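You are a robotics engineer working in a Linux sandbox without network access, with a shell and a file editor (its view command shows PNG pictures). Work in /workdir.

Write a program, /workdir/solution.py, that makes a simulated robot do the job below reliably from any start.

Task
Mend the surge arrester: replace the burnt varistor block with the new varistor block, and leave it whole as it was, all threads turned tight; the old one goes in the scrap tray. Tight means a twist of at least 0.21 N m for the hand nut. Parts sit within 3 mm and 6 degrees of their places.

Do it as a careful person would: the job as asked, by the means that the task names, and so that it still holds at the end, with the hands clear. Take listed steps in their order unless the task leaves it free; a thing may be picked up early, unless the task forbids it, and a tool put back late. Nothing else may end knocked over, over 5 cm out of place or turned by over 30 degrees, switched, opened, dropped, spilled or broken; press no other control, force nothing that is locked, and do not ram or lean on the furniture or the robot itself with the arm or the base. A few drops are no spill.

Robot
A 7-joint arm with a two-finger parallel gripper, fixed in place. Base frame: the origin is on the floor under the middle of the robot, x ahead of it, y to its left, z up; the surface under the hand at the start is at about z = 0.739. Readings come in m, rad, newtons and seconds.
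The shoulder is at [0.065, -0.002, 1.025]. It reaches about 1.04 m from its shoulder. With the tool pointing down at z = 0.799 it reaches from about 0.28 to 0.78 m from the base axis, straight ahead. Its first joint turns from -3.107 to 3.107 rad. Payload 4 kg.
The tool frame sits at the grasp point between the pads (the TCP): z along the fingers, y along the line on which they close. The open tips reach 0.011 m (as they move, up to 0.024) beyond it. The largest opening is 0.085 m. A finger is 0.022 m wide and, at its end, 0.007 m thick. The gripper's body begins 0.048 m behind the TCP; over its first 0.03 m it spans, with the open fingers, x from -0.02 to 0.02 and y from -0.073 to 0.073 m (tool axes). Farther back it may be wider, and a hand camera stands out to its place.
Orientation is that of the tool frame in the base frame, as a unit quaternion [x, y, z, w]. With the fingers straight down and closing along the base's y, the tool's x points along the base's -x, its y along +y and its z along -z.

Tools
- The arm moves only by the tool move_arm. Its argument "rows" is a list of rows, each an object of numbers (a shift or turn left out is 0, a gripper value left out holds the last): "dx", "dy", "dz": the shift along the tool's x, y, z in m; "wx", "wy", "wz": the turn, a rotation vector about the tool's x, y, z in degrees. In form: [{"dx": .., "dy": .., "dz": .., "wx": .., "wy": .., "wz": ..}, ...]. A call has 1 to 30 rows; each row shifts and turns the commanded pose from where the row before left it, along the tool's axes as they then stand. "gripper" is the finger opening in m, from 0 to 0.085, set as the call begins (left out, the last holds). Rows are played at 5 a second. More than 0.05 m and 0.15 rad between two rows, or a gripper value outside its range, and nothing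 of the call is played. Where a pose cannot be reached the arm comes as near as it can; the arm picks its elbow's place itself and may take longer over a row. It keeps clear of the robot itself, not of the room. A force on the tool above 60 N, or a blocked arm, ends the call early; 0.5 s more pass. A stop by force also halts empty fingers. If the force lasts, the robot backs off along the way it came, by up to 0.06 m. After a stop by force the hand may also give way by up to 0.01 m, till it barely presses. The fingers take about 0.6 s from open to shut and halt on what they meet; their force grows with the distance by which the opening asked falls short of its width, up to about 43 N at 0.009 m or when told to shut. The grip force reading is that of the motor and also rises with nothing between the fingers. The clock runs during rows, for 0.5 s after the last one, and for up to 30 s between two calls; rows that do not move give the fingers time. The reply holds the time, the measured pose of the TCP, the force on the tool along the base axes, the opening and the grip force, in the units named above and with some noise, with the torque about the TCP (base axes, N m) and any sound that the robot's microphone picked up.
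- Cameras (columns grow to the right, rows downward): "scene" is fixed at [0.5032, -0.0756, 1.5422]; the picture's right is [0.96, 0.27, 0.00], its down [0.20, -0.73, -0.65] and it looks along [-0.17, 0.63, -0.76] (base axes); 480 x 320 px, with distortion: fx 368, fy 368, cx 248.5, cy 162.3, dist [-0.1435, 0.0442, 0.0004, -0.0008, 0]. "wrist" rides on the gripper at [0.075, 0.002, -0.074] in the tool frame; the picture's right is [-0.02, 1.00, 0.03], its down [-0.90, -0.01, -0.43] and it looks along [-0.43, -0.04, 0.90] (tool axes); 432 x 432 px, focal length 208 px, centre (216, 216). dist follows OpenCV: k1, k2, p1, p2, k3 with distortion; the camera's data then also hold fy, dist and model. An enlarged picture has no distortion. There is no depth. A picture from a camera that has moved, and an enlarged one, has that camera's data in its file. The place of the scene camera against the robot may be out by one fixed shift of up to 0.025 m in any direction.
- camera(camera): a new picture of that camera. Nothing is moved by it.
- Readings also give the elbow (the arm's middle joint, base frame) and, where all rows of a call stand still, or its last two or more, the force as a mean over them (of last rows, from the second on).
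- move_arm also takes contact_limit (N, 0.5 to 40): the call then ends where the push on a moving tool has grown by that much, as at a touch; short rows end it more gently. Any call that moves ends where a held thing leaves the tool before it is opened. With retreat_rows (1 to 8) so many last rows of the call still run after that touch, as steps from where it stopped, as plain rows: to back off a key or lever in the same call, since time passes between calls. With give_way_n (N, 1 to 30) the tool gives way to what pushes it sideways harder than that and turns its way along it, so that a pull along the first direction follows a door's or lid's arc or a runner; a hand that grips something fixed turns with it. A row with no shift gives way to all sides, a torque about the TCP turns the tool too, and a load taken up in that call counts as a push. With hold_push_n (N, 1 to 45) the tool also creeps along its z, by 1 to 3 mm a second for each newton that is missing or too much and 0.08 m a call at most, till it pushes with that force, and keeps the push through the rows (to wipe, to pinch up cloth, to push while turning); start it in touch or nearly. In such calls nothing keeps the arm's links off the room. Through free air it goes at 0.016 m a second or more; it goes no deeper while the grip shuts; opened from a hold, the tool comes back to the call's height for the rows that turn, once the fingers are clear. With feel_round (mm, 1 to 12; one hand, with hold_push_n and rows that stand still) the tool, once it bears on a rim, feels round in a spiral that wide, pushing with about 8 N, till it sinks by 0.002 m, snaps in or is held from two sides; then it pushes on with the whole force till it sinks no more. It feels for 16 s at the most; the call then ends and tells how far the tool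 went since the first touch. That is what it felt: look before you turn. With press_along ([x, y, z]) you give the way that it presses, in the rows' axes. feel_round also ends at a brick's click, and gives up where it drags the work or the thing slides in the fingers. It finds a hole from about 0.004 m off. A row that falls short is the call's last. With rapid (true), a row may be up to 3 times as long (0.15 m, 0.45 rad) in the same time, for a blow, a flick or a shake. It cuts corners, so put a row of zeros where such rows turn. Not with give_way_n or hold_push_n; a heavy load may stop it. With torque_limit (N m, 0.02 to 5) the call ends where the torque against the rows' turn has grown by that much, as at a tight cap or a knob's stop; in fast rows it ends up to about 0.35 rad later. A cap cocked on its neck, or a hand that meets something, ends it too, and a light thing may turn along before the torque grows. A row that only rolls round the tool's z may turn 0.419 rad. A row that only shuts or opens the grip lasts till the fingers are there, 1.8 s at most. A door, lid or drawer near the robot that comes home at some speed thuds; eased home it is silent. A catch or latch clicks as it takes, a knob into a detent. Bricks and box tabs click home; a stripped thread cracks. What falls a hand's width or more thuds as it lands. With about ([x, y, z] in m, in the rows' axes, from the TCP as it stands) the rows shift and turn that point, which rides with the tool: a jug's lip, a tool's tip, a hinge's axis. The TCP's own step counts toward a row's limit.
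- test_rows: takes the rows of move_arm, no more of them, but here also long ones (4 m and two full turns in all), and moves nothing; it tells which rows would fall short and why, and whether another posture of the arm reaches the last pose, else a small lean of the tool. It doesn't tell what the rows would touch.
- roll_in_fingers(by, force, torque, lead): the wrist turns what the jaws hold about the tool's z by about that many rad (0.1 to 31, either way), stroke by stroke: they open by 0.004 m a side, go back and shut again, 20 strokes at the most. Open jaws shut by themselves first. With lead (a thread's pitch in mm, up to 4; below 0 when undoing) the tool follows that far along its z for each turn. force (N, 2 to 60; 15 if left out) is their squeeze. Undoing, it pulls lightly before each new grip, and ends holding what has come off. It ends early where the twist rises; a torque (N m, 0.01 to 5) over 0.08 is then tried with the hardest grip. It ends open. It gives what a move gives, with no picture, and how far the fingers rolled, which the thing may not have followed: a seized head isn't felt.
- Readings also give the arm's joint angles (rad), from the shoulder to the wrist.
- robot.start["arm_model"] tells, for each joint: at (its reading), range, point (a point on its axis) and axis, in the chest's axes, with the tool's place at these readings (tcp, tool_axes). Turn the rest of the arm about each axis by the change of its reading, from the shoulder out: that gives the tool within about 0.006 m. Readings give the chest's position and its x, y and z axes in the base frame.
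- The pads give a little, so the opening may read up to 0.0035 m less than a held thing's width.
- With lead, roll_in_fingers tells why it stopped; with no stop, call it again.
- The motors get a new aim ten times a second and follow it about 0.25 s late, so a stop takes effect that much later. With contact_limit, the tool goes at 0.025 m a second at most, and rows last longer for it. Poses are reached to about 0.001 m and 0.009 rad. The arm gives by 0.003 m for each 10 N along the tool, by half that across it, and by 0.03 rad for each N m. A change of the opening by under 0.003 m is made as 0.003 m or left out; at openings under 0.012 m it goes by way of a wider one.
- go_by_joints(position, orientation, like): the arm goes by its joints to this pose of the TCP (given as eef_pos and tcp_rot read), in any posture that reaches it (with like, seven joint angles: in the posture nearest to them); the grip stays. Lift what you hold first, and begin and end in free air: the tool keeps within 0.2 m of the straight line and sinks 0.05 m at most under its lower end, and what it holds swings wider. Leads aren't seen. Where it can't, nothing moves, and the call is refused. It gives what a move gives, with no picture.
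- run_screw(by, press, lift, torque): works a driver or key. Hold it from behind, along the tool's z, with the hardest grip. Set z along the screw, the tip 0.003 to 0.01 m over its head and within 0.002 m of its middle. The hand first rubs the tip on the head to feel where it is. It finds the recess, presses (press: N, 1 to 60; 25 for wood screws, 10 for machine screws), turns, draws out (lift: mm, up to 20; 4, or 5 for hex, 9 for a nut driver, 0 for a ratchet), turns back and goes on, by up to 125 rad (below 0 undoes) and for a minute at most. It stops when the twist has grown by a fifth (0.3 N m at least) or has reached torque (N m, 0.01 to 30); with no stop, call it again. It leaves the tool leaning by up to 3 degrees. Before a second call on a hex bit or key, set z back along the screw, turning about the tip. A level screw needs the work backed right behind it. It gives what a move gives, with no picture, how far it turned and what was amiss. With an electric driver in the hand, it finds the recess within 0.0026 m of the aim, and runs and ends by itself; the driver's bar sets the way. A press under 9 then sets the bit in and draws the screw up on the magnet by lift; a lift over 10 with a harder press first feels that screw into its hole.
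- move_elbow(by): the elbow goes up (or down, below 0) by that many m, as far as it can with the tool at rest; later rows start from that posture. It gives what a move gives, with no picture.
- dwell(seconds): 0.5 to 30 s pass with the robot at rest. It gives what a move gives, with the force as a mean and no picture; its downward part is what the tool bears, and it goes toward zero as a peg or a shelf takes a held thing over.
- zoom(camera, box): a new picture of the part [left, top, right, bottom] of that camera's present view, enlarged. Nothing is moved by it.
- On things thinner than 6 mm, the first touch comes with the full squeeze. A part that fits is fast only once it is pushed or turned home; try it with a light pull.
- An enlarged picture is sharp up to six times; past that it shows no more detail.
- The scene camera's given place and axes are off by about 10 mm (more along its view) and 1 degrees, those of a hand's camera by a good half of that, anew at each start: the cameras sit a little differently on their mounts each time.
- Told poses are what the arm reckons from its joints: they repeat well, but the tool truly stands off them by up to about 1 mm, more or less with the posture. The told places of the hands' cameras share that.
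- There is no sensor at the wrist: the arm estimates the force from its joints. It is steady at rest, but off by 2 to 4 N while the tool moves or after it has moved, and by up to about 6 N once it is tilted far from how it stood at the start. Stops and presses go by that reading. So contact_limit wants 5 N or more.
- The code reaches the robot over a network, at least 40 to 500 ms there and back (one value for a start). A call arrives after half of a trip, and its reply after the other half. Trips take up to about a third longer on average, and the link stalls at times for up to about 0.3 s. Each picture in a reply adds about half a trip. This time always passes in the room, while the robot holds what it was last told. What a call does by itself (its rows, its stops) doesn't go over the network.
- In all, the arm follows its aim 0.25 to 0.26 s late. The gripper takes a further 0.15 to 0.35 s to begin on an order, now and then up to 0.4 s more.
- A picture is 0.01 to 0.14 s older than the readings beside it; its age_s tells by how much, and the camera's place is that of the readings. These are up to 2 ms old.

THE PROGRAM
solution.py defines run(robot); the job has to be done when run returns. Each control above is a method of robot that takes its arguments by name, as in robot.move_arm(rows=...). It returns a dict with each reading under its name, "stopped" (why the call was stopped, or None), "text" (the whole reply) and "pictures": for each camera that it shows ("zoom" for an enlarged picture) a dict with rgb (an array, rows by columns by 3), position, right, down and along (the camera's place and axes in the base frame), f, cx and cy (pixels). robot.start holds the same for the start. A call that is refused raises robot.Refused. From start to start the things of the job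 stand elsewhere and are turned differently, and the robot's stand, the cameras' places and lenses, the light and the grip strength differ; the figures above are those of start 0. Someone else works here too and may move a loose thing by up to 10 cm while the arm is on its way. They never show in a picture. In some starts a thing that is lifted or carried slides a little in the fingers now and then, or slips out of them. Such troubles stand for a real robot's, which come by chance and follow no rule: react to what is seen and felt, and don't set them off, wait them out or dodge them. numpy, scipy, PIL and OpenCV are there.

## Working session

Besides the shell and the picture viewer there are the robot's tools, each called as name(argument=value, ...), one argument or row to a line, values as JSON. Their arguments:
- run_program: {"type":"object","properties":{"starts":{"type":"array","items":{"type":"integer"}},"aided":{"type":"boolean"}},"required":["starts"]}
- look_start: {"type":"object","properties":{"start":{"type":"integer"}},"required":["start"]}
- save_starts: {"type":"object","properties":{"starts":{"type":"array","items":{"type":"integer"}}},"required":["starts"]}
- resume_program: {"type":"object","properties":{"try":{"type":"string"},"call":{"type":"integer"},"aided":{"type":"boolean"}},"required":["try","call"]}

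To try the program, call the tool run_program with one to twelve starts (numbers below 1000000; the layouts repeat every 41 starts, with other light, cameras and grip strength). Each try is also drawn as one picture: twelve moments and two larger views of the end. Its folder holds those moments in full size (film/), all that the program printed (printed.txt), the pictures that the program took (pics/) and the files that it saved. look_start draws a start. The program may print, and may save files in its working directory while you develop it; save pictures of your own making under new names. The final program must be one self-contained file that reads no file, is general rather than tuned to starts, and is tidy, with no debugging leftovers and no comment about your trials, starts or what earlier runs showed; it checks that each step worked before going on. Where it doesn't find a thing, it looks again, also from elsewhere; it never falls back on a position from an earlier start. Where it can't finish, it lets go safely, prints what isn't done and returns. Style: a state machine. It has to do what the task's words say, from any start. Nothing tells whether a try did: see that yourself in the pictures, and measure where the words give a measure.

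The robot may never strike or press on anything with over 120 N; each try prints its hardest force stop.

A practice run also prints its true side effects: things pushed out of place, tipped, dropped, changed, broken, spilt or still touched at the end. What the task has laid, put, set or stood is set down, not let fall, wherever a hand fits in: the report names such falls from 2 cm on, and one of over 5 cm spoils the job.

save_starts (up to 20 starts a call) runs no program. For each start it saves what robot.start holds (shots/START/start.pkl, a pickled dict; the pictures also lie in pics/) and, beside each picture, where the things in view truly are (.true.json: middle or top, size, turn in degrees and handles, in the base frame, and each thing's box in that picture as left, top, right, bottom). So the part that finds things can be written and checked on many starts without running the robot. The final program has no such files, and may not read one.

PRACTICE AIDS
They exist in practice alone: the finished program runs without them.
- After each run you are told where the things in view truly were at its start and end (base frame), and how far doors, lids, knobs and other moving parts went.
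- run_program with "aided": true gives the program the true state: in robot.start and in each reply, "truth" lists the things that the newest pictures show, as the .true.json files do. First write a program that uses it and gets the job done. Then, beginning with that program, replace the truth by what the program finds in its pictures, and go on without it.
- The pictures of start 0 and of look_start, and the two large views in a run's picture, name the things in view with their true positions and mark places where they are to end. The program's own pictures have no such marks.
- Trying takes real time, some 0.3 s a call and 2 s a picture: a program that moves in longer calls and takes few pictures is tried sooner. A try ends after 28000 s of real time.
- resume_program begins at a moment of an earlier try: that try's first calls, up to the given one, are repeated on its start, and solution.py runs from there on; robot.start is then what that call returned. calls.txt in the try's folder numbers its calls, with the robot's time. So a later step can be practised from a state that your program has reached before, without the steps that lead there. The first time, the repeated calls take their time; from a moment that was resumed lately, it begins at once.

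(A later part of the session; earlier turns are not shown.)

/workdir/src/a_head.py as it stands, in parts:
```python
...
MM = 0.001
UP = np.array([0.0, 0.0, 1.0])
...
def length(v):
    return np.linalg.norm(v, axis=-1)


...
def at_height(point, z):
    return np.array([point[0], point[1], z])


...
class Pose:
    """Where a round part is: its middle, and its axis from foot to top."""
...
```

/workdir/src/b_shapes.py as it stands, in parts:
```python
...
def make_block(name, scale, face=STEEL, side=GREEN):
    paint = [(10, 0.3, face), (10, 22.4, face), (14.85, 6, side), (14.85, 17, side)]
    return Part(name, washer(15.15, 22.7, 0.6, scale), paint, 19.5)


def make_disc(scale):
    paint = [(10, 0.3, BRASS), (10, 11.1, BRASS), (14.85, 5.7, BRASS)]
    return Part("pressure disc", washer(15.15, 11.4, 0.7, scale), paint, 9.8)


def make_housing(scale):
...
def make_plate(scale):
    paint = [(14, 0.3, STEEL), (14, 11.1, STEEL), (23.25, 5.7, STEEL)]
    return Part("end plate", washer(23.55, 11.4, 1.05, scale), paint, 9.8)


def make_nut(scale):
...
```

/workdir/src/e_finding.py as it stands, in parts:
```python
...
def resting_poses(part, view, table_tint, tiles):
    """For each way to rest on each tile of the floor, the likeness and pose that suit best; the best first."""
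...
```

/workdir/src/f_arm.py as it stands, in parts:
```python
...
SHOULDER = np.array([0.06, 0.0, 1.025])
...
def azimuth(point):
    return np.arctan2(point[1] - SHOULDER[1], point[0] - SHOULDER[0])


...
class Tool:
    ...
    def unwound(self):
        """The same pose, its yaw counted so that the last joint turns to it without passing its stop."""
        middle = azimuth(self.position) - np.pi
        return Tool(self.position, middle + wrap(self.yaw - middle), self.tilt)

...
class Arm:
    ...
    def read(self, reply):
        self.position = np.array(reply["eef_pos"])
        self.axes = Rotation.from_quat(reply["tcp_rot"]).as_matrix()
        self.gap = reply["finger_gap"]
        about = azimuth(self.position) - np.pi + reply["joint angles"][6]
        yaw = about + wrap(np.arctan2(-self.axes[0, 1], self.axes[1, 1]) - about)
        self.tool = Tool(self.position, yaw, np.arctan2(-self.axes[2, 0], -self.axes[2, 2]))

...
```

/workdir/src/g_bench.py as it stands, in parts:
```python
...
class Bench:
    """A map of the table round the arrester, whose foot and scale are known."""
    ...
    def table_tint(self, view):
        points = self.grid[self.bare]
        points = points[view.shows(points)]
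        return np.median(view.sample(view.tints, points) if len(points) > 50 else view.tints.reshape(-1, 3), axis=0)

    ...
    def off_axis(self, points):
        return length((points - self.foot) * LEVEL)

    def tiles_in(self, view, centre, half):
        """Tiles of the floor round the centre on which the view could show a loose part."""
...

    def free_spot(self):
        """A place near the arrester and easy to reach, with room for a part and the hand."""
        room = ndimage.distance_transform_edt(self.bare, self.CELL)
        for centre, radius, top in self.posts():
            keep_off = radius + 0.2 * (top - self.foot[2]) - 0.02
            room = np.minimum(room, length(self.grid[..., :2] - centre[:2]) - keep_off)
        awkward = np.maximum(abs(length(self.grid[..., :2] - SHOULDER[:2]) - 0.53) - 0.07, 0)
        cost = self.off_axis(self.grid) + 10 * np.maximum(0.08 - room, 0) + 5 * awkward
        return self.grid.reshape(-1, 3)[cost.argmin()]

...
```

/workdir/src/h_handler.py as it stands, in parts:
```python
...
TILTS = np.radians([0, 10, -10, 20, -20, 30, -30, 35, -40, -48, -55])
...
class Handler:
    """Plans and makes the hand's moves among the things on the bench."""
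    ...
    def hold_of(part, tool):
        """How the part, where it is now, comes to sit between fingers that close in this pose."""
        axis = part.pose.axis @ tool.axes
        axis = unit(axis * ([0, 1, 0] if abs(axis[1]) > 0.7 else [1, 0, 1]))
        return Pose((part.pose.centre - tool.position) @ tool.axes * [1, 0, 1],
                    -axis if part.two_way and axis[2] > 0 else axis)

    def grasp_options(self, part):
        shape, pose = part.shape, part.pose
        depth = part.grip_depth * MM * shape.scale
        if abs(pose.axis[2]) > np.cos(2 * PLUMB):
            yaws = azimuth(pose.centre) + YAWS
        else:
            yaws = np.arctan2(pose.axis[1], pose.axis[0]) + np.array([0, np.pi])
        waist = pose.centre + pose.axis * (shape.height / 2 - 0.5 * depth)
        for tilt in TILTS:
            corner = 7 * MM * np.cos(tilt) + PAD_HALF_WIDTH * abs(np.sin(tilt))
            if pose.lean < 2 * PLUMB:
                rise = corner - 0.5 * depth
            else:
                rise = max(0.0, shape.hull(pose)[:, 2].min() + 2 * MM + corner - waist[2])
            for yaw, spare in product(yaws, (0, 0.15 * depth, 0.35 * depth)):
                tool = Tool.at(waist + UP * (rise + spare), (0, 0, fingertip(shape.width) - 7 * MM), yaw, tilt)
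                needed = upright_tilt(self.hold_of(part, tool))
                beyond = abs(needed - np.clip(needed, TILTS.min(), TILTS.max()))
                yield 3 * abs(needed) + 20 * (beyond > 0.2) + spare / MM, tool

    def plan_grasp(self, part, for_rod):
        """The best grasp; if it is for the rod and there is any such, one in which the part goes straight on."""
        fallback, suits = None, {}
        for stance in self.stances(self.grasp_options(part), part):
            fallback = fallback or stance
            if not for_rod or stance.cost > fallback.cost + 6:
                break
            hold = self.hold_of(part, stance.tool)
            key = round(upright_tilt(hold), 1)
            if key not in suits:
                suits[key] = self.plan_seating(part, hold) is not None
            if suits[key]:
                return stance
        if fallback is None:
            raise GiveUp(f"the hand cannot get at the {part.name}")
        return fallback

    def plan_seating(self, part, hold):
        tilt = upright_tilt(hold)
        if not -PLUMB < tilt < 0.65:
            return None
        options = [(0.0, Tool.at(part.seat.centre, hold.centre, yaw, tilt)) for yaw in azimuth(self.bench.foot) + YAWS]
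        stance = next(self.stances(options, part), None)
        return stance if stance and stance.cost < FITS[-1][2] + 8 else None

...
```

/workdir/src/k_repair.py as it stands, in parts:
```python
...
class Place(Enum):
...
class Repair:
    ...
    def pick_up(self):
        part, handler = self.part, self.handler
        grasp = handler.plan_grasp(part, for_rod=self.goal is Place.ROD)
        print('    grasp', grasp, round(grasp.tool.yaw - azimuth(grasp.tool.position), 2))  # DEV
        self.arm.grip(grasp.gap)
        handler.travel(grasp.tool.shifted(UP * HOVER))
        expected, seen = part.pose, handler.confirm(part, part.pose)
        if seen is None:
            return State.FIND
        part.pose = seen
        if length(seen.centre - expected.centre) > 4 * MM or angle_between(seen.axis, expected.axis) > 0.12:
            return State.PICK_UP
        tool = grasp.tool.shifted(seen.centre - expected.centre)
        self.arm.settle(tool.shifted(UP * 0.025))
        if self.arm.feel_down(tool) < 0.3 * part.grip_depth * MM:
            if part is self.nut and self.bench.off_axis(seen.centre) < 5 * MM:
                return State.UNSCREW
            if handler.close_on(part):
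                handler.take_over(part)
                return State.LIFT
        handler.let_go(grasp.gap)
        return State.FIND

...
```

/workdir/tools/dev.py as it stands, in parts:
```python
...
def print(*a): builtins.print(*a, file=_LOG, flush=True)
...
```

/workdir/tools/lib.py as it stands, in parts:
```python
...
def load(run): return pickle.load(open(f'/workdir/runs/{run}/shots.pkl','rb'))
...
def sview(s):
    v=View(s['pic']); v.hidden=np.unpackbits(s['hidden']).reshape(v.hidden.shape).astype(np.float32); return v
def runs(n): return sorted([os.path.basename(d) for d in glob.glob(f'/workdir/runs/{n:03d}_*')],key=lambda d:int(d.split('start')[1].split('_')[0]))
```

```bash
        if not self.arm.move(self.arm.tool.no_lower_than(handler.clear_height([self.arm.tool])), 0.01, contact_limit=25):
            handler.let_go(self.part.shape.width + 0.014)
            return State.FIND
        return State.PUT_ON if handler.check_hold() and self.goal is Place.ROD else State.SET_DOWN

    def set_down(self):
        """Leave the part in the tray, or on the table for later or for a better grip."""
        part, handler, bench = self.part, self.handler, self.bench
        scrap = self.goal is Place.TRAY
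        if scrap and not bench.tray:
            return State.FIND_TRAY
        spot = bench.tray.centre + UP * bench.TRAY_FLOOR if scrap else bench.free_spot()
        stance = handler.plan_release([spot, spot - 0.02 * heading(azimuth(spot))])
        print('    release', stance)  # DEV
        if not (stance and self.lower_onto(spot, stance, scrap)):
            bench.rule_out(spot)
            return State.FIND_TRAY if scrap else State.SET_DOWN
        handler.let_go(stance.gap)
        if part.pose.lean < 0.5:
            part.pose = Pose(at_height(part.pose.centre, spot[2] + part.shape.height / 2))
        self.arm.move(self.arm.tool.shifted(UP * HOVER), step=0.015)
        seen = handler.confirm(part, part.pose)
        if seen is None:
            return State.FIND
        part.pose = seen
        return State.CHOOSE if scrap or (self.goal is Place.TABLE and seen.lean < PLUMB) else State.PICK_UP

    def lower_onto(self, spot, stance, red):
        """Carry the part over the spot and, if that is free, lower it till it bears. Tells whether it does."""
        handler = self.handler
        handler.travel(stance.tool.shifted(UP * 0.12))
        view = self.hand.look(spot, 0.1)
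        ground = level_grid(spot, self.part.shape.span + 5 * MM, 2 * MM).reshape(-1, 3)
        view.hide(self.part.shape.hull(handler.held_pose()))
        ground = ground[view.shows(ground[:, None] + circle(0.015, 0, 6)).all(1)]
        redness = view.sample(view.tints, ground)[:, 1] - self.bench.tint[1]
        wrong = ~is_plain(view, ground) | ((redness > 0.45) != red) if len(ground) else ground
        print('    ground', len(ground), wrong.sum())  # DEV
        if wrong.sum() > 25:
            return False
        handler.travel(stance.tool.shifted(UP * 0.025))
        return self.arm.feel_down(stance.tool.shifted(UP * -0.009), force=6) < 0.018

    def put_on(self):
        part, handler = self.part, self.handler
        stance = handler.plan_seating(part, handler.hold)
        if stance is None or (part is self.nut and abs(stance.tool.tilt) > PLUMB):
            return State.SET_DOWN
        stroke = self.bench.rod_top - part.seat.centre[2] + part.shape.height / 2
        handler.travel(stance.tool.shifted(UP * (stroke + 0.01)))
        if not handler.check_hold():
            return State.SET_DOWN
        if abs(upright_tilt(handler.hold) - stance.tool.tilt) > 0.02:
            return State.PUT_ON
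        tool = Tool.at(part.seat.centre, handler.hold.centre, stance.tool.yaw, stance.tool.tilt)
        self.arm.settle(tool.shifted(UP * (stroke + 0.007)))
        short = self.arm.feel_down(tool.shifted(UP * -0.004)) - 0.004
        print('    short', round(short * 1000, 1), 'of', round(stroke * 1000, 1), stance)  # DEV
        if short > (stroke - 0.002 if part is self.nut else 0.007):
            return State.LIFT
        if part is self.nut:
            return State.TIGHTEN
        handler.let_go(stance.gap)
        self.arm.move(self.arm.tool.shifted(UP * HOVER), step=0.015)
        seen = handler.confirm(part, part.seat, rise=2 * MM)
        if seen is None or length(seen.centre - part.seat.centre) > 3 * MM:
            return State.FIND
        return self.fitted()

    def fitted(self):
        self.part.pose = self.part.seat
        self.stack.append(self.to_fit.pop())
        return State.CHOOSE

    def tighten(self):
        handler = self.handler
        if handler.part:
            self.nut.pose, handler.part = handler.held_pose(), None
        reply = self.arm.call("roll_in_fingers", by=31, force=30, lead=THREAD_PITCH, torque=TIGHT)
        gap = self.centre_on_nut()
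        print('    gap', round(gap * 1000, 1))  # DEV
        if "rose to the torque" not in reply["text"]:
            return State.TIGHTEN
        if gap > 2 * MM:
            return State.UNSCREW
        handler.rise()
        self.arm.grip(WIDEST)
        return self.fitted()

    # -------- ending

    def check(self):
        """With the hand high over the tray: the burnt block is still in it."""
        self.part, self.goal = self.burnt, Place.TRAY
        self.seek(self.burnt, self.bench.tray.centre)
        return State.DONE if self.bench.tray.outside(self.burnt.pose.centre) < -0.008 else State.PICK_UP

    def give_up(self, reason):
        undone = [f"the {part.name} is not fitted" for part in reversed(self.to_fit)]
        if self.burnt is None or self.burnt in self.stack or self.goal is Place.TRAY:
            undone.insert(0, "the burnt block is not in the scrap tray")
        print(f"Stopped, as {reason}. Not done: {'; '.join(undone)}.")
        if self.handler:
            with suppress(GiveUp, Slipped, Hindered, self.robot.Refused):
                if self.handler.part:
                    self.goal = Place.TABLE
                    self.set_down()
            with suppress(Slipped, self.robot.Refused):
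                if self.handler.part:
                    self.arm.feel_down(self.arm.tool.shifted(UP * (self.foot[2] - self.arm.position[2])))
            self.handler.let_go(self.arm.gap + 0.012)
            self.handler.rise()


def run(robot):
    Repair(robot).run()
E
python - <<'E'
s=open('/workdir/src/a_head.py').read()
s=s.replace("from dataclasses","from contextlib import suppress\nfrom dataclasses").replace("cached_property\n","cached_property\nfrom itertools import product\n")
s=s.replace('def unit(','class Hindered(Exception):\n    """A move through free air ended early."""\n\n\ndef unit(')
open('/workdir/src/a_head.py','w').write(s)
s=open('/workdir/src/g_bench.py').read()
s=s.replace("        self.leaflet = find","        self.tint = self.table_tint(view)\n        self.leaflet = find").replace("self.CELL, self.table_tint(view))","self.CELL, self.tint)")
open('/workdir/src/g_bench.py','w').write(s)
E
cat > tools/build.sh <<'E'
#!/bin/bash
# build.sh            -> clean solution.py (lines marked DEV are dropped)
# build.sh files...   -> development build with those files appended
cd /workdir
if [ $# = 0 ]; then cat src/*.py | grep -v '# DEV' > solution.py; else cat src/*.py "$@" > solution.py; fi
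python -m py_compile solution.py && wc -l solution.py
E
tools/build.sh tools/dev.py; python -m pyflakes solution.py 2>&1 | head
```

```text
1442 solution.py
python3.13: No module named pyflakes
```

```bash
cd /workdir && wc -l src/*.py; cat >> tools/lib.py <<'E'
class FakeHand(Hand):
    def __init__(s,cam=(0.08,0,-0.075)):
        s.arm=None; s.lens=type('L',(),{})(); s.lens.position=np.array(cam)
def world(k,i=10):
    foot,S=pickle.load(open(f'/workdir/runs/{k}/foot.pkl','rb')); sh=load(k); b=Bench(sview(sh[i]),foot,S)
    st=[*[make_block('b%d'%j,S) for j in range(3)],make_disc(S),make_housing(S),make_plate(S),make_nut(S)]
    for part, height in zip(st, (29, 51.7, 74.4, 97.1, 29, 108.6, 120)): part.pose = part.seat = Pose(foot + UP * (height * MM * S + part.shape.height / 2))
    b.parts=st; return b,sh
E
cat > tools/t4.py <<'E'
exec(open('/workdir/tools/lib.py').read())
import time
def d(s): return 'None' if s is None else '(%d,%d,c%.1f)'%(np.degrees(s.tool.unwound().yaw-azimuth(s.tool.position)),round(np.degrees(s.tool.tilt)),s.cost)
for k in runs(9):
    if k=='009_start5': continue
    b,sh=world(k); H=Handler(FakeHand(),b); st=list(b.parts)
    new=make_block('new',b.scale); T={t['name']:t for t in sh[0]['truth']+sh[10]['truth']+sh[9]['truth']}; c=np.array(T['varistor block']['centre'])
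    t=time.time(); v=sview(sh[11]); f=resting_poses(new,v,b.table_tint(v),b.tiles_in(v,sh[11]['point'],0.26))
    oth=[s for s,p in f if length(p.centre-c)>0.022]; own=[(s,p.axis[2]) for s,p in f if length(p.centre-c)<0.022]
    print(k,'r %.2f'%length((b.foot-SHOULDER)[:2]),'own %.2f %d other %.2f  %.1fs'%(*own[0],oth[0],time.time()-t),end=' | ')
    new.pose=Pose(at_height(c,b.foot[2]+new.shape.height/2)); b.parts.append(new); t=time.time()
    for p in st[::-1]:
        print(d(H.plan_grasp(p,False)),end=''); p.pose=None; p.pose=Pose(b.free_spot()+UP*p.shape.height/2)
    print(' | new',end='')
    for j in (0,1,2):
        new.seat=st[j].seat; g=H.plan_grasp(new,True); print(d(g),'>',d(H.plan_seating(new,H.hold_of(new,g.tool))),end=' '); st[j].pose=st[j].seat
    print('%.1fs'%(time.time()-t))
E
python tools/t4.py
```

```text
   80 src/a_head.py
  115 src/b_shapes.py
  132 src/c_vision.py
   71 src/d_calib.py
  123 src/e_finding.py
  196 src/f_arm.py
   82 src/g_bench.py
  232 src/h_handler.py
  377 src/k_repair.py
 1408 total
009_start0 r 0.60 own 0.68 1 other 0.19  4.0s | (-59,0,c0.0)(-59,0,c0.0)(-59,0,c0.0)(-59,0,c0.0)(-59,0,c0.0)(-60,35,c1.8)(-68,35,c1.9) | new(-53,30,c1.6) > (-68,30,c1.0) (-53,30,c1.6) > (-60,30,c1.0) (-60,0,c0.0) > (-59,0,c0.0) 8.0s
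009_start1 r 0.61 own 0.66 1 other 0.17  3.5s | (-59,0,c0.0)(-59,0,c0.0)(-59,0,c0.0)(-59,0,c0.0)(-59,0,c0.0)(-81,-40,c2.2)(-81,-40,c2.2) | new(-83,30,c1.7) > (-60,30,c1.0) (-83,30,c1.7) > (-60,30,c1.0) (-59,0,c0.0) > (-59,0,c0.0) 8.1s
009_start3 r 0.66 own 0.42 1 other 0.27  3.9s | (-59,0,c0.0)(-59,0,c0.0)(-60,10,c0.5)(-59,0,c0.0)(-59,0,c0.0)(-60,30,c1.6)(-60,35,c1.8) | new(-299,35,c5.5) > (-60,35,c0.0) (-299,35,c5.5) > (-60,35,c0.0) (-299,35,c5.5) > (-60,35,c0.0) 6.7s
009_start7 r 0.57 own 0.54 1 other 0.19  3.6s | (-59,0,c0.0)(-59,0,c0.0)(-59,0,c0.0)(-59,0,c0.0)(-59,0,c0.0)(-73,-40,c2.2)(-73,-40,c2.2) | new(-60,30,c1.6) > (-60,30,c1.0) (-60,30,c1.6) > (-60,30,c1.0) (-60,0,c0.0) > (-59,0,c0.0) 8.6s
009_start8 r 0.61 own 0.58 1 other 0.17  4.0s | (-59,0,c0.0)(-59,0,c0.0)(-59,0,c0.0)(-59,0,c0.0)(-59,0,c0.0)(-81,-40,c2.2)(-81,-40,c2.2) | new(-60,30,c1.6) > (-53,30,c1.0) (-60,30,c1.6) > (-60,30,c1.0) (-60,0,c0.0) > (-59,0,c0.0) 7.9s
009_start9 r 0.69 own 0.72 1 other 0.24  3.2s | (-60,10,c0.5)(-60,10,c0.5)(-45,10,c0.7)(-60,10,c0.5)(-60,10,c0.5)(-60,35,c1.8)(-60,35,c1.8) | new(-231,30,c2.2) > (-60,30,c1.0) (-231,30,c2.2) > (-60,30,c1.0) (-59,0,c0.0) > (-59,0,c3.3) 6.2s
009_start11 r 0.52 own 0.74 1 other 0.17  3.5s | (-60,0,c0.0)(-60,0,c0.0)(-60,0,c0.0)(-60,0,c0.0)(-60,0,c0.0)(-60,35,c1.8)(-60,35,c1.8) | new(-68,30,c1.6) > (-60,30,c1.0) (-68,30,c1.6) > (-60,30,c1.0) (-59,0,c0.1) > (-60,0,c0.0) 7.4s
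009_start12 r 0.60 own 0.63 1 other 0.15  3.7s | (-59,0,c0.0)(-59,0,c0.0)(-59,0,c0.0)(-59,0,c0.0)(-59,0,c0.0)(-60,35,c1.8)(-75,35,c1.9) | new(-231,30,c2.2) > (-68,30,c1.0) (-231,30,c2.2) > (-60,30,c1.0) (-75,0,c0.1) > (-59,0,c0.0) 8.3s
009_start14 r 0.65 own 0.61 1 other 0.30  3.8s | (-59,0,c0.0)(-59,0,c0.0)(-59,0,c0.1)(-59,0,c0.0)(-59,0,c0.0)(-60,35,c1.8)(-68,35,c1.9) | new(-68,35,c3.6) > (-68,35,c0.0) (-68,35,c3.6) > (-60,35,c0.0) (-37,20,c2.1) > (-60,20,c0.0) 5.5s
009_start16 r 0.64 own 0.16 1 other 0.13  3.8s | (-59,0,c0.0)(-59,0,c0.0)(-59,0,c0.2)(-59,0,c0.0)(-59,0,c0.0)(-89,-40,c2.2)(-89,-40,c2.2) | new(-165,30,c1.9) > (-60,30,c1.0) (-165,30,c1.9) > (-60,30,c1.0) (-59,0,c0.0) > (-59,0,c0.0) 7.9s
009_start18 r 0.61 own 0.43 1 other 0.22  3.9s | (-59,0,c0.0)(-59,0,c0.0)(-59,0,c0.0)(-59,0,c0.0)(-59,0,c0.0)(-60,35,c1.8)(-75,35,c1.9) | new(-60,30,c1.6) > (-68,30,c1.0) (-60,30,c1.6) > (-60,30,c1.0) (-59,0,c0.0) > (-59,0,c0.0) 7.8s
```

```bash
cd /workdir && python - <<'E'
def sub(f,a,b):
    s=open('src/'+f).read(); assert s.count(a)==1,(f,a,s.count(a)); open('src/'+f,'w').write(s.replace(a,b))
sub('g_bench.py','def free_spot(self):','def free_spot(self, part):')
sub('g_bench.py','cost = self.off_axis(self.grid) + 10','cost = abs(self.off_axis(self.grid) - 0.13 - part.shape.height) + 10')
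sub('k_repair.py','bench.free_spot()','bench.free_spot(part)')
sub('h_handler.py','    def grasp_options(self, part):','    def grasp_options(self, part, tilts):')
sub('h_handler.py','        for tilt in TILTS:\n','        for tilt in tilts:\n')
sub('h_handler.py','yield 3 * abs(needed) + 20','yield 4 * abs(needed) - needed + 20')
sub('h_handler.py','def plan_grasp(self, part, for_rod):','def plan_grasp(self, part, for_rod, tilts=TILTS):')
sub('h_handler.py','self.grasp_options(part), part','self.grasp_options(part, tilts), part')
sub('k_repair.py','''        grasp = handler.plan_grasp(part, for_rod=self.goal is Place.ROD)
''','''        screwed_on = part is self.nut and self.bench.off_axis(part.pose.centre) < 5 * MM
        grasp = handler.plan_grasp(part, self.goal is Place.ROD, [0.0] if screwed_on else TILTS)
''')
sub('k_repair.py','if part is self.nut and self.bench.off_axis(seen.centre) < 5 * MM:','if screwed_on:')
sub('f_arm.py','0.731','0.734')
E
cat > tools/ed.py <<'E'
def sub(f,a,b):
    import glob
    f=glob.glob(f'/workdir/src/{f}*')[0]; s=open(f).read(); assert s.count(a)==1,(f,a,s.count(a)); open(f,'w').write(s.replace(a,b))
def between(f,a,b,new):
    import glob
    f=glob.glob(f'/workdir/src/{f}*')[0]; s=open(f).read(); i=s.index(a); j=s.index(b,i) if b else len(s); open(f,'w').write(s[:i]+new+s[j:])
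E
sed -i 's/b.free_spot()/b.free_spot(p)/' tools/t4.py; tools/build.sh tools/dev.py
```

```text
1443 solution.py
```

run_program(
  starts=[0,3,7,9],
  aided=true,
)

```text
start 0: the program ran to its end; ended at 490 s after 176 calls; force stops 0; side effects: none; picture: runs/010_start0/film.png
truly, at the start (base frame, m): varistor block middle [0.408, 0.442, 0.751], turned -158.0 degrees; porcelain housing middle [0.331, 0.532, 0.807], turned -41.0 degrees; end plate middle [0.331, 0.532, 0.853], turned -41.0 degrees; hand nut middle [0.331, 0.532, 0.869], turned -28.0 degrees; scrap tray top [0.584, 0.378, 0.743], turned -34.0 degrees
truly, at the end (base frame, m): varistor block middle [0.331, 0.532, 0.779], turned -41.0 degrees; varistor block middle [0.331, 0.532, 0.802], turned -41.0 degrees; varistor block middle [0.408, 0.442, 0.751], turned -158.0 degrees; pressure disc middle [0.177, 0.496, 0.745], turned -27.0 degrees; porcelain housing middle [0.385, 0.331, 0.779], turned -58.0 degrees; hand nut middle [0.224, 0.432, 0.748], turned 158.0 degrees; burnt varistor block middle [0.296, 0.386, 0.751], turned -45.0 degrees; scrap tray top [0.586, 0.379, 0.743], turned -34.0 degrees; scrap tray middle [0.586, 0.379, 0.754], turned -34.0 degrees; leaflet middle [0.416, 0.741, 0.882], turned -36.0 degrees

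start 3: the program ran to its end; ended at 513 s after 177 calls; force stops 0; side effects: none; picture: runs/010_start3/film.png
truly, at the start (base frame, m): varistor block middle [0.415, 0.647, 0.741], turned -39.0 degrees; porcelain housing middle [0.347, 0.6, 0.796], turned -41.0 degrees; end plate middle [0.347, 0.6, 0.841], turned -41.0 degrees; hand nut middle [0.347, 0.6, 0.855], turned -41.0 degrees; scrap tray top [0.513, 0.398, 0.734], turned -54.0 degrees
truly, at the end (base frame, m): varistor block middle [0.347, 0.599, 0.769], turned -41.0 degrees; varistor block middle [0.415, 0.647, 0.741], turned -39.0 degrees; varistor block middle [0.355, 0.46, 0.741], turned -32.0 degrees; pressure disc middle [0.328, 0.41, 0.736], turned -49.0 degrees; porcelain housing middle [0.14, 0.586, 0.769], turned -23.0 degrees; end plate middle [0.223, 0.523, 0.736], turned -32.0 degrees; burnt varistor block middle [0.363, 0.36, 0.741], turned -56.0 degrees; scrap tray top [0.513, 0.398, 0.734], turned -54.0 degrees; scrap tray middle [0.513, 0.398, 0.745], turned -54.0 degrees; leaflet middle [0.539, 0.772, 0.869], turned -44.0 degrees

start 7: the program ran to its end; ended at 699 s after 249 calls; force stops 0; side effects: none; picture: runs/010_start7/film.png
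truly, at the start (base frame, m): varistor block middle [0.492, 0.307, 0.749], turned 0.0 degrees; porcelain housing middle [0.336, 0.505, 0.81], turned -40.0 degrees; end plate middle [0.336, 0.505, 0.86], turned -40.0 degrees; hand nut middle [0.336, 0.505, 0.876], turned -40.0 degrees; scrap tray top [0.316, 0.363, 0.74], turned -31.0 degrees
truly, at the end (base frame, m): varistor block middle [0.492, 0.307, 0.749], turned 0.0 degrees; varistor block middle [0.602, 0.26, 0.749], turned -77.0 degrees; varistor block middle [0.018, 0.598, 0.749], turned -8.0 degrees; pressure disc middle [0.47, 0.209, 0.742], turned -74.0 degrees; porcelain housing middle [0.502, 0.417, 0.779], turned -58.0 degrees; end plate middle [0.166, 0.499, 0.742], turned -24.0 degrees; hand nut middle [0.192, 0.585, 0.746], turned -23.0 degrees; burnt varistor block middle [0.32, 0.363, 0.753], turned -76.0 degrees; scrap tray top [0.316, 0.363, 0.74], turned -31.0 degrees; scrap tray middle [0.316, 0.363, 0.752], turned -31.0 degrees

start 9: the program ran to its end; ended at 535 s after 209 calls; force stops 0; side effects: none; picture: runs/010_start9/film.png
truly, at the start (base frame, m): varistor block middle [0.316, 0.496, 0.749], turned 144.0 degrees; porcelain housing middle [0.316, 0.639, 0.805], turned -42.0 degrees; end plate middle [0.316, 0.639, 0.85], turned -42.0 degrees; hand nut middle [0.316, 0.639, 0.865], turned 174.0 degrees; scrap tray top [0.397, 0.371, 0.742], turned 144.0 degrees
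truly, at the end (base frame, m): varistor block middle [0.316, 0.639, 0.777], turned -42.0 degrees; varistor block middle [0.316, 0.639, 0.8], turned -42.0 degrees; varistor block middle [0.316, 0.496, 0.749], turned 144.0 degrees; pressure disc middle [0.422, 0.538, 0.743], turned -55.0 degrees; porcelain housing middle [0.577, 0.306, 0.777], turned -95.0 degrees; end plate middle [0.137, 0.596, 0.743], turned -27.0 degrees; hand nut middle [0.2, 0.549, 0.746], turned -1.0 degrees; burnt varistor block middle [0.398, 0.373, 0.753], turned -40.0 degrees; scrap tray top [0.397, 0.371, 0.742], turned 144.0 degrees; scrap tray middle [0.397, 0.371, 0.752], turned 144.0 degrees
```

```bash
cd /workdir && cat > tools/lg.sh <<'E'
#!/bin/bash
# short log without the calls
grep -vE '^  [0-9]+ (move_arm|pic|go_by)' /workdir/runs/$1/log.txt | sed -E 's/Stance\(tool=Tool\(position=array\(//; s/np.float64\(([-0-9]+\.[0-9]{1,2})[0-9e-]*\)/\1/g; s/gap=([0-9]\.[0-9]{3})[0-9]*/gap=\1/; s/Place\.//; s/varistor //; s/([0-9]\.[0-9]{3})[0-9]+/\1/g; s/  +/ /g; s/array//g' | cut -c1-${2:-170}
E
chmod +x tools/lg.sh; tools/lg.sh 010_start0 | head -90
```

```text
STATE SURVEY None
STATE MEASURE None
CAL [ 0.003 -0.003 -0.005] [-0.000 0.004 0.000] [0.330 0.532 0.877] 0.12 0.41 0.997
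STATE MAP None
MAP [0.330 0.532 0.739] Rectangle(centre=([0.585, 0.378, 0.739]), yaw=0.98, half=([0.056, 0.072])) Rectangle(centre=([0.416, 0.739 , 0.739]), yaw=0.95, half=([0.1 , 0.23]
 rough 0.72 Pose(centre=([0.406, 0.440, 0.753]), axis=([0., 0., 1.]))
 examine [0.81 0.81 0.15 0.14 0.11] Pose(centre=([0.407, 0.441, 0.751]), axis=([0.021, 0.001, 0.999]))
STATE CHOOSE None
STATE PICK_UP hand nut TABLE
 grasp [0.330, 0.532, 0.886]), yaw=0.05, tilt=0.0), gap=0.04, cost=0.00) -1.05
 confirm hand nut [ 0.500 -0.240 0.000] [0. 0. 1.] 0.61 0.58
STATE UNSCREW hand nut TABLE
 39 roll_in_fingers 0 {'by': -31, 'force': 35, 'lead': -1.25} t 129.6 p [0.330, 0.533, 0.891] F [-0.9, -0.8, -0.8] g 0.040 q [0.78, 0.93, -0.74, 1.1, 0.59, 1.31, 2.79] ['
 confirm hand nut [-0.307 0.188 3.477] [0. 0. 1.] 0.64 0.56
STATE UNSCREW hand nut TABLE
 43 roll_in_fingers 0 {'by': -31, 'force': 35, 'lead': -1.25} t 203.2 p [0.330, 0.532, 0.892] F [0.6, -0.4, -0.3] g 0.040 q [0.76, 0.96, -0.82, 1.1, 0.66, 1.34, 2.74] ['f
 confirm hand nut [ 0.187 -0.096 2.417] [0. 0. 1.] 0.64 0.55
STATE UNSCREW hand nut TABLE
 46 roll_in_fingers 0 {'by': -31, 'force': 35, 'lead': -1.25} t 224.1 p [0.330, 0.532, 0.898] F [-0.5, -1.0, -0.3] g 0.026 q [0.75, 0.95, -0.83, 1.1, 0.66, 1.35, 2.74] it
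STATE LIFT hand nut TABLE
 hold [ 0.011 0.246 -1.516 ] 0.67 [ 0.307 0.239 -1.783] 0.007 0.67
STATE SET_DOWN hand nut TABLE
 release [0.222, 0.432, 0.770]), yaw=0.16, tilt=-0.00), gap=0.04, cost=0.00)
 ground 400 0
 confirm hand nut [-0.060 -0.586 -0.001] [0. 0. 1.] 0.62 0.59
STATE CHOOSE hand nut TABLE
STATE PICK_UP end plate TABLE
 grasp [0.330, 0.532, 0.871]), yaw=0.05, tilt=0.0), gap=0.06, cost=0.00) -1.05
 confirm end plate [ 0.151 0.148 -0.001] [0. 0. 1.] 0.7 0.71
STATE LIFT end plate TABLE
 hold [-0.440 0.030 -0.047] 0.65 [-0.512 0.029 0.077] 0.006 0.67
STATE SET_DOWN end plate TABLE
 release [0.182, 0.586, 0.766]), yaw=0.31, tilt=0.00), gap=0.06, cost=0.00)
 ground 826 0
 confirm end plate [-0.070 -0.408 0.003] [0. 0. 1.] 0.71 0.82
STATE CHOOSE end plate TABLE
STATE PICK_UP porcelain housing TABLE
 grasp [0.330, 0.532, 0.851]), yaw=0.05, tilt=0.0), gap=0.06, cost=0.00) -1.05
 confirm porcelain housing [-0.200 -0.081 -0.000] [0. 0. 1.] 0.61 0.59
STATE LIFT porcelain housing TABLE
 hold [-0.296 -0.112 0.414] 0.57 [-0.471 -0.134 0.675] 0.001 0.57
STATE SET_DOWN porcelain housing TABLE
 release [0.383, 0.330, 0.826]), yaw=-0.25, tilt=-0.00), gap=0.06, cost=0.00)
 ground 1321 0
 confirm porcelain housing [0.156 0.320 0.000] [0. 0. 1.] 0.73 0.58
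STATE CHOOSE porcelain housing TABLE
STATE INSPECT porcelain housing TABLE
 charred [-1.74, -1.84, -1.24]
STATE CHOOSE porcelain housing TABLE
STATE PICK_UP pressure disc TABLE
 grasp [0.330, 0.532, 0.862]), yaw=0.05, tilt=0.0), gap=0.05, cost=0.00) -1.05
 confirm pressure disc [ 0.301 -0.068 -0.000] [0. 0. 1.] 0.56 0.31
STATE LIFT pressure disc TABLE
 hold [ 0.078 -1.029 -0.399] 0.85 [ 0.023 -1.035 -0.342] 0.004 0.86
STATE SET_DOWN pressure disc TABLE
 release [0.176, 0.495, 0.768]), yaw=0.29, tilt=-0.00), gap=0.05, cost=0.00)
 ground 441 0
 confirm pressure disc [-0.408 1.147 -0.000] [0. 0. 1.] 0.71 0.37
STATE CHOOSE pressure disc TABLE
STATE PICK_UP burnt block TRAY
 grasp [0.330, 0.532, 0.841]), yaw=0.05, tilt=0.0), gap=0.05, cost=0.00) -1.05
 confirm burnt block [-0.129 0.140 -0.000] [0. 0. 1.] 0.52 0.44
STATE LIFT burnt block TRAY
 hold [ 0.202 -0.210 -0.112] 0.7 [ 0.076 -0.209 -0.070] 0.013 0.72
STATE SET_DOWN burnt block TRAY
 release [0.585, 0.378, 0.774]), yaw=-1.46, tilt=0.00), gap=0.05, cost=0.21)
 ground 441 28
STATE FIND_TRAY burnt block TRAY
STATE SET_DOWN burnt block TRAY
 release [0.584, 0.378, 0.774]), yaw=-1.46, tilt=0.00), gap=0.05, cost=0.21)
 ground 441 27
STATE FIND_TRAY burnt block TRAY
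STATE SET_DOWN burnt block TRAY
 release [0.585 , 0.378, 0.774]), yaw=-1.46, tilt=0.00), gap=0.05, cost=0.21)
 ground 441 28
STATE FIND_TRAY burnt block TRAY
STATE SET_DOWN burnt block TRAY
 release [0.584, 0.378, 0.774]), yaw=-1.46, tilt=0.00), gap=0.05, cost=0.21)
 ground 441 22
STATE FIND_TRAY burnt block TRAY
STATE SET_DOWN burnt block TRAY
 release [0.585, 0.378, 0.774]), yaw=-1.46, tilt=0.00), gap=0.05, cost=0.21)
 ground 441 24
STATE FIND_TRAY burnt block TRAY
STATE SET_DOWN burnt block TRAY
 release [0.585, 0.378, 0.774]), yaw=-1.46, tilt=0.00), gap=0.05, cost=0.21)
 ground 441 16
STATE FIND_TRAY burnt block TRAY
STATE SET_DOWN burnt block TRAY
 release [0.585, 0.379 , 0.774]), yaw=-1.46, tilt=0.00), gap=0.05, cost=0.21)
```

```bash
cd /workdir && ls && wc -l src/* && cat src/a_head.py src/b_shapes.py
```

```text
__pycache__
exp
pics
runs
shots
solution.py
src
start0
tools
v
   80 src/a_head.py
  115 src/b_shapes.py
  132 src/c_vision.py
   71 src/d_calib.py
  123 src/e_finding.py
  196 src/f_arm.py
   82 src/g_bench.py
  232 src/h_handler.py
  378 src/k_repair.py
 1409 total
"""Mend the surge arrester: take it apart, swap the burnt varistor block, build it up again.

Lengths are in m and angles in rad, in the robot's base frame, unless a comment says otherwise.
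"""
from collections import Counter
from contextlib import suppress
from dataclasses import dataclass, field
from enum import Enum, auto
from functools import cached_property
from itertools import product

import cv2
import numpy as np
from scipy import ndimage
from scipy.optimize import least_squares
from scipy.spatial.transform import Rotation

MM = 0.001
UP = np.array([0.0, 0.0, 1.0])
LEVEL = 1 - UP


class GiveUp(Exception):
    """The job cannot be finished."""


class Slipped(Exception):
    """The part is not in the fingers any more."""


class Hindered(Exception):
    """A move through free air ended early."""


def unit(v):
    return v / np.linalg.norm(v, axis=-1, keepdims=True)


def length(v):
    return np.linalg.norm(v, axis=-1)


def angle_between(a, b):
    return np.arctan2(length(np.cross(a, b)), a @ b)


def heading(angle):
    return np.array([np.cos(angle), np.sin(angle), 0.0])


def at_height(point, z):
    return np.array([point[0], point[1], z])


def wrap(angle):
    return (angle + np.pi) % (2 * np.pi) - np.pi


def frame_about(axis, toward):
    """Axes (as columns) with z along axis and x as near to toward as can be."""
    y = unit(np.cross(axis, toward + 1e-9))
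    return np.column_stack([np.cross(y, axis), y, axis])


def circle(radius, z, count):
    angles = np.linspace(0, 2 * np.pi, count, endpoint=False)
    return np.column_stack([radius * np.cos(angles), radius * np.sin(angles), np.full(count, z)])


@dataclass
class Pose:
    """Where a round part is: its middle, and its axis from foot to top."""
    centre: np.ndarray
    axis: np.ndarray = field(default_factory=UP.copy)

    @property
    def lean(self):
        return np.arccos(np.clip(self.axis[2], -1, 1))


# ---------------------------------------------------------------- the parts

class Shape:
    """A bored, turned part. Its wall and its rims are (radius, height over the foot) in mm."""

    def __init__(self, wall, bore, rims, scale, width=None):
        wall, rims = np.array(wall) * scale * MM, np.array(rims) * scale * MM
        self.scale, self.height, self.radius, self.bore = scale, wall[-1, 1], wall[:, 0].max(), bore * scale * MM
        self.width = width * scale * MM if width else 2 * self.radius
        self.span = max(self.radius, self.height / 2)
        self.wall, self.rims = wall - [0, self.height / 2], rims - [0, self.height / 2]

    def radius_at(self, z):
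        return np.interp(z, self.wall[:, 1], self.wall[:, 0])

    def in_sight(self, points, eye):
        """Which points the part itself does not hide from the eye (all in the part's frame)."""
        steps = np.geomspace(0.6 * MM, 2.5 * self.span, 30)
        path = points[:, None] + unit(eye - points)[:, None] * steps[:, None]
        r, z = length(path[..., :2]), path[..., 2]
        skin = 0.15 * MM
        solid = (abs(z) < self.height / 2 - skin) & (r > self.bore + skin) & (r < self.radius_at(z) - skin)
        return ~solid.any(1)

    def outline(self, pose, eye):
        """Points (from the part's middle) and tangents of the edges that the eye sees."""
        frame = frame_about(pose.axis, eye - pose.centre)
        eye = (eye - pose.centre) @ frame
        points = [circle(r, z, 40) for r, z in self.rims]
        tangents = [np.cross(UP, unit(p * [1, 1, 0])) for p in points]
        z = np.arange(-self.height / 2 + MM, self.height / 2 - MM, 1.5 * MM)
        r = self.radius_at(z)
        slope = (self.radius_at(z + 0.1 * MM) - r) / (0.1 * MM)
        cos = (r + slope * (eye[2] - z)) / eye[0]
        z, r, slope, cos = (v[abs(cos) < 1] for v in (z, r, slope, cos))
        for sin in (np.sqrt(1 - cos ** 2), -np.sqrt(1 - cos ** 2)):
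            points.append(np.column_stack([r * cos, r * sin, z]))
            tangents.append(unit(np.cross(np.column_stack([cos, sin, -slope]), eye - points[-1])))
        points, tangents = np.vstack(points), np.vstack(tangents)
        seen = self.in_sight(points, eye)
        return points[seen] @ frame.T, tangents[seen] @ frame.T

    def rest_height(self, lean):
        """The height of the middle over a floor on which the part bears at this lean."""
        return (self.wall @ [np.sin(lean), -np.cos(lean)]).max()

    def hull(self, pose):
        points = np.vstack([circle(r, z, 8) for r, z in self.wall])
        return pose.centre + points @ frame_about(pose.axis, heading(1.0)).T


def washer(radius, height, chamfer, scale, bore=4.6):
    wall = [(radius - chamfer, 0), (radius, chamfer), (radius, height - chamfer), (radius - chamfer, height)]
    return Shape(wall, bore, [(r, z) for r in (radius - chamfer, bore + chamfer) for z in (0, height)], scale)


# Tints (see View.tints) less that of the table.
STEEL, GREEN, BRASS = (0.15, 0.01, 0.0), (-0.3, -0.26, 0.1), (-0.3, 0.18, 0.62)
BROWN, BLACK = (-0.55, 0.38, 0.15), (-0.95, 0.04, 0.02)


@dataclass(eq=False)
class Part:
    name: str
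    shape: Shape
    paint: list             # (radius, height) in mm of circles just under its skin, each with its tint
    grip_depth: float       # mm from its top down to the fingertips when it stands
    two_way: bool = True    # whether either end may be its top
    seat: Pose = None       # where it belongs on the rod
    pose: Pose = None       # where it was last seen, None while it is held

    def skin(self, pose, eye):
        """Points (from the part's middle) that face the eye, and the tints that they should have."""
        shape, frame = self.shape, frame_about(pose.axis, eye - pose.centre)
        points = np.vstack([circle(r, z, 12) for r, z, _ in self.paint]) * shape.scale * MM - UP * shape.height / 2
        seen = shape.in_sight(points, (eye - pose.centre) @ frame)
        return points[seen] @ frame.T, np.repeat([tint for *_, tint in self.paint], 12, axis=0)[seen]

    def resting_axes(self):
        ends = [UP, *map(heading, np.arange(0, np.pi, np.pi / 10))]
        return ends if self.two_way else ends + [-end for end in ends]


def make_block(name, scale, face=STEEL, side=GREEN):
    paint = [(10, 0.3, face), (10, 22.4, face), (14.85, 6, side), (14.85, 17, side)]
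    return Part(name, washer(15.15, 22.7, 0.6, scale), paint, 19.5)


def make_disc(scale):
    paint = [(10, 0.3, BRASS), (10, 11.1, BRASS), (14.85, 5.7, BRASS)]
    return Part("pressure disc", washer(15.15, 11.4, 0.7, scale), paint, 9.8)


def make_housing(scale):
    crests = (14, 30.5, 47)
    ribs = [(r, z + up) for z in crests for r, up in ((21.2, -2.1), (27.5, -2), (27.5, 0.5), (21.2, 9))]
    wall = [(21.2, 0), *ribs, (21.2, 78.7), (20.6, 79.3)]
    rims = [(20.6, 79.3), (16.6, 79), (21, 0), (16.6, 0), *((27.5, z) for z in crests)]
    paint = [(18.6, 79, BROWN), (18.6, 0.3, BROWN), (20.9, 68, BROWN), *((24.5, z + 4, BROWN) for z in crests)]
    return Part("porcelain housing", Shape(wall, 16.6, rims, scale, width=42.4), paint, 19, two_way=False)


def make_plate(scale):
    paint = [(14, 0.3, STEEL), (14, 11.1, STEEL), (23.25, 5.7, STEEL)]
    return Part("end plate", washer(23.55, 11.4, 1.05, scale), paint, 9.8)


def make_nut(scale):
    wall = [(7.5, 0), (7.5, 4), (13, 4.1), (13.6, 5), (13.6, 15.7), (12.25, 17.2)]
    rims = [(5.68, 17.3), (4.05, 17.3), (12.25, 17.2), (13.6, 15.7), (13.6, 4.5), (7.5, 0), (4.05, 0)]
    paint = [(9, 16.9, BLACK), (13.3, 10, BLACK), (10.5, 4.35, BLACK),
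             (4.9, 16.9, BRASS), (7.2, 2, BRASS), (6.5, 0.3, BRASS)]
    return Part("hand nut", Shape(wall, 4.05, rims, scale), paint, 14.5, two_way=False)
```

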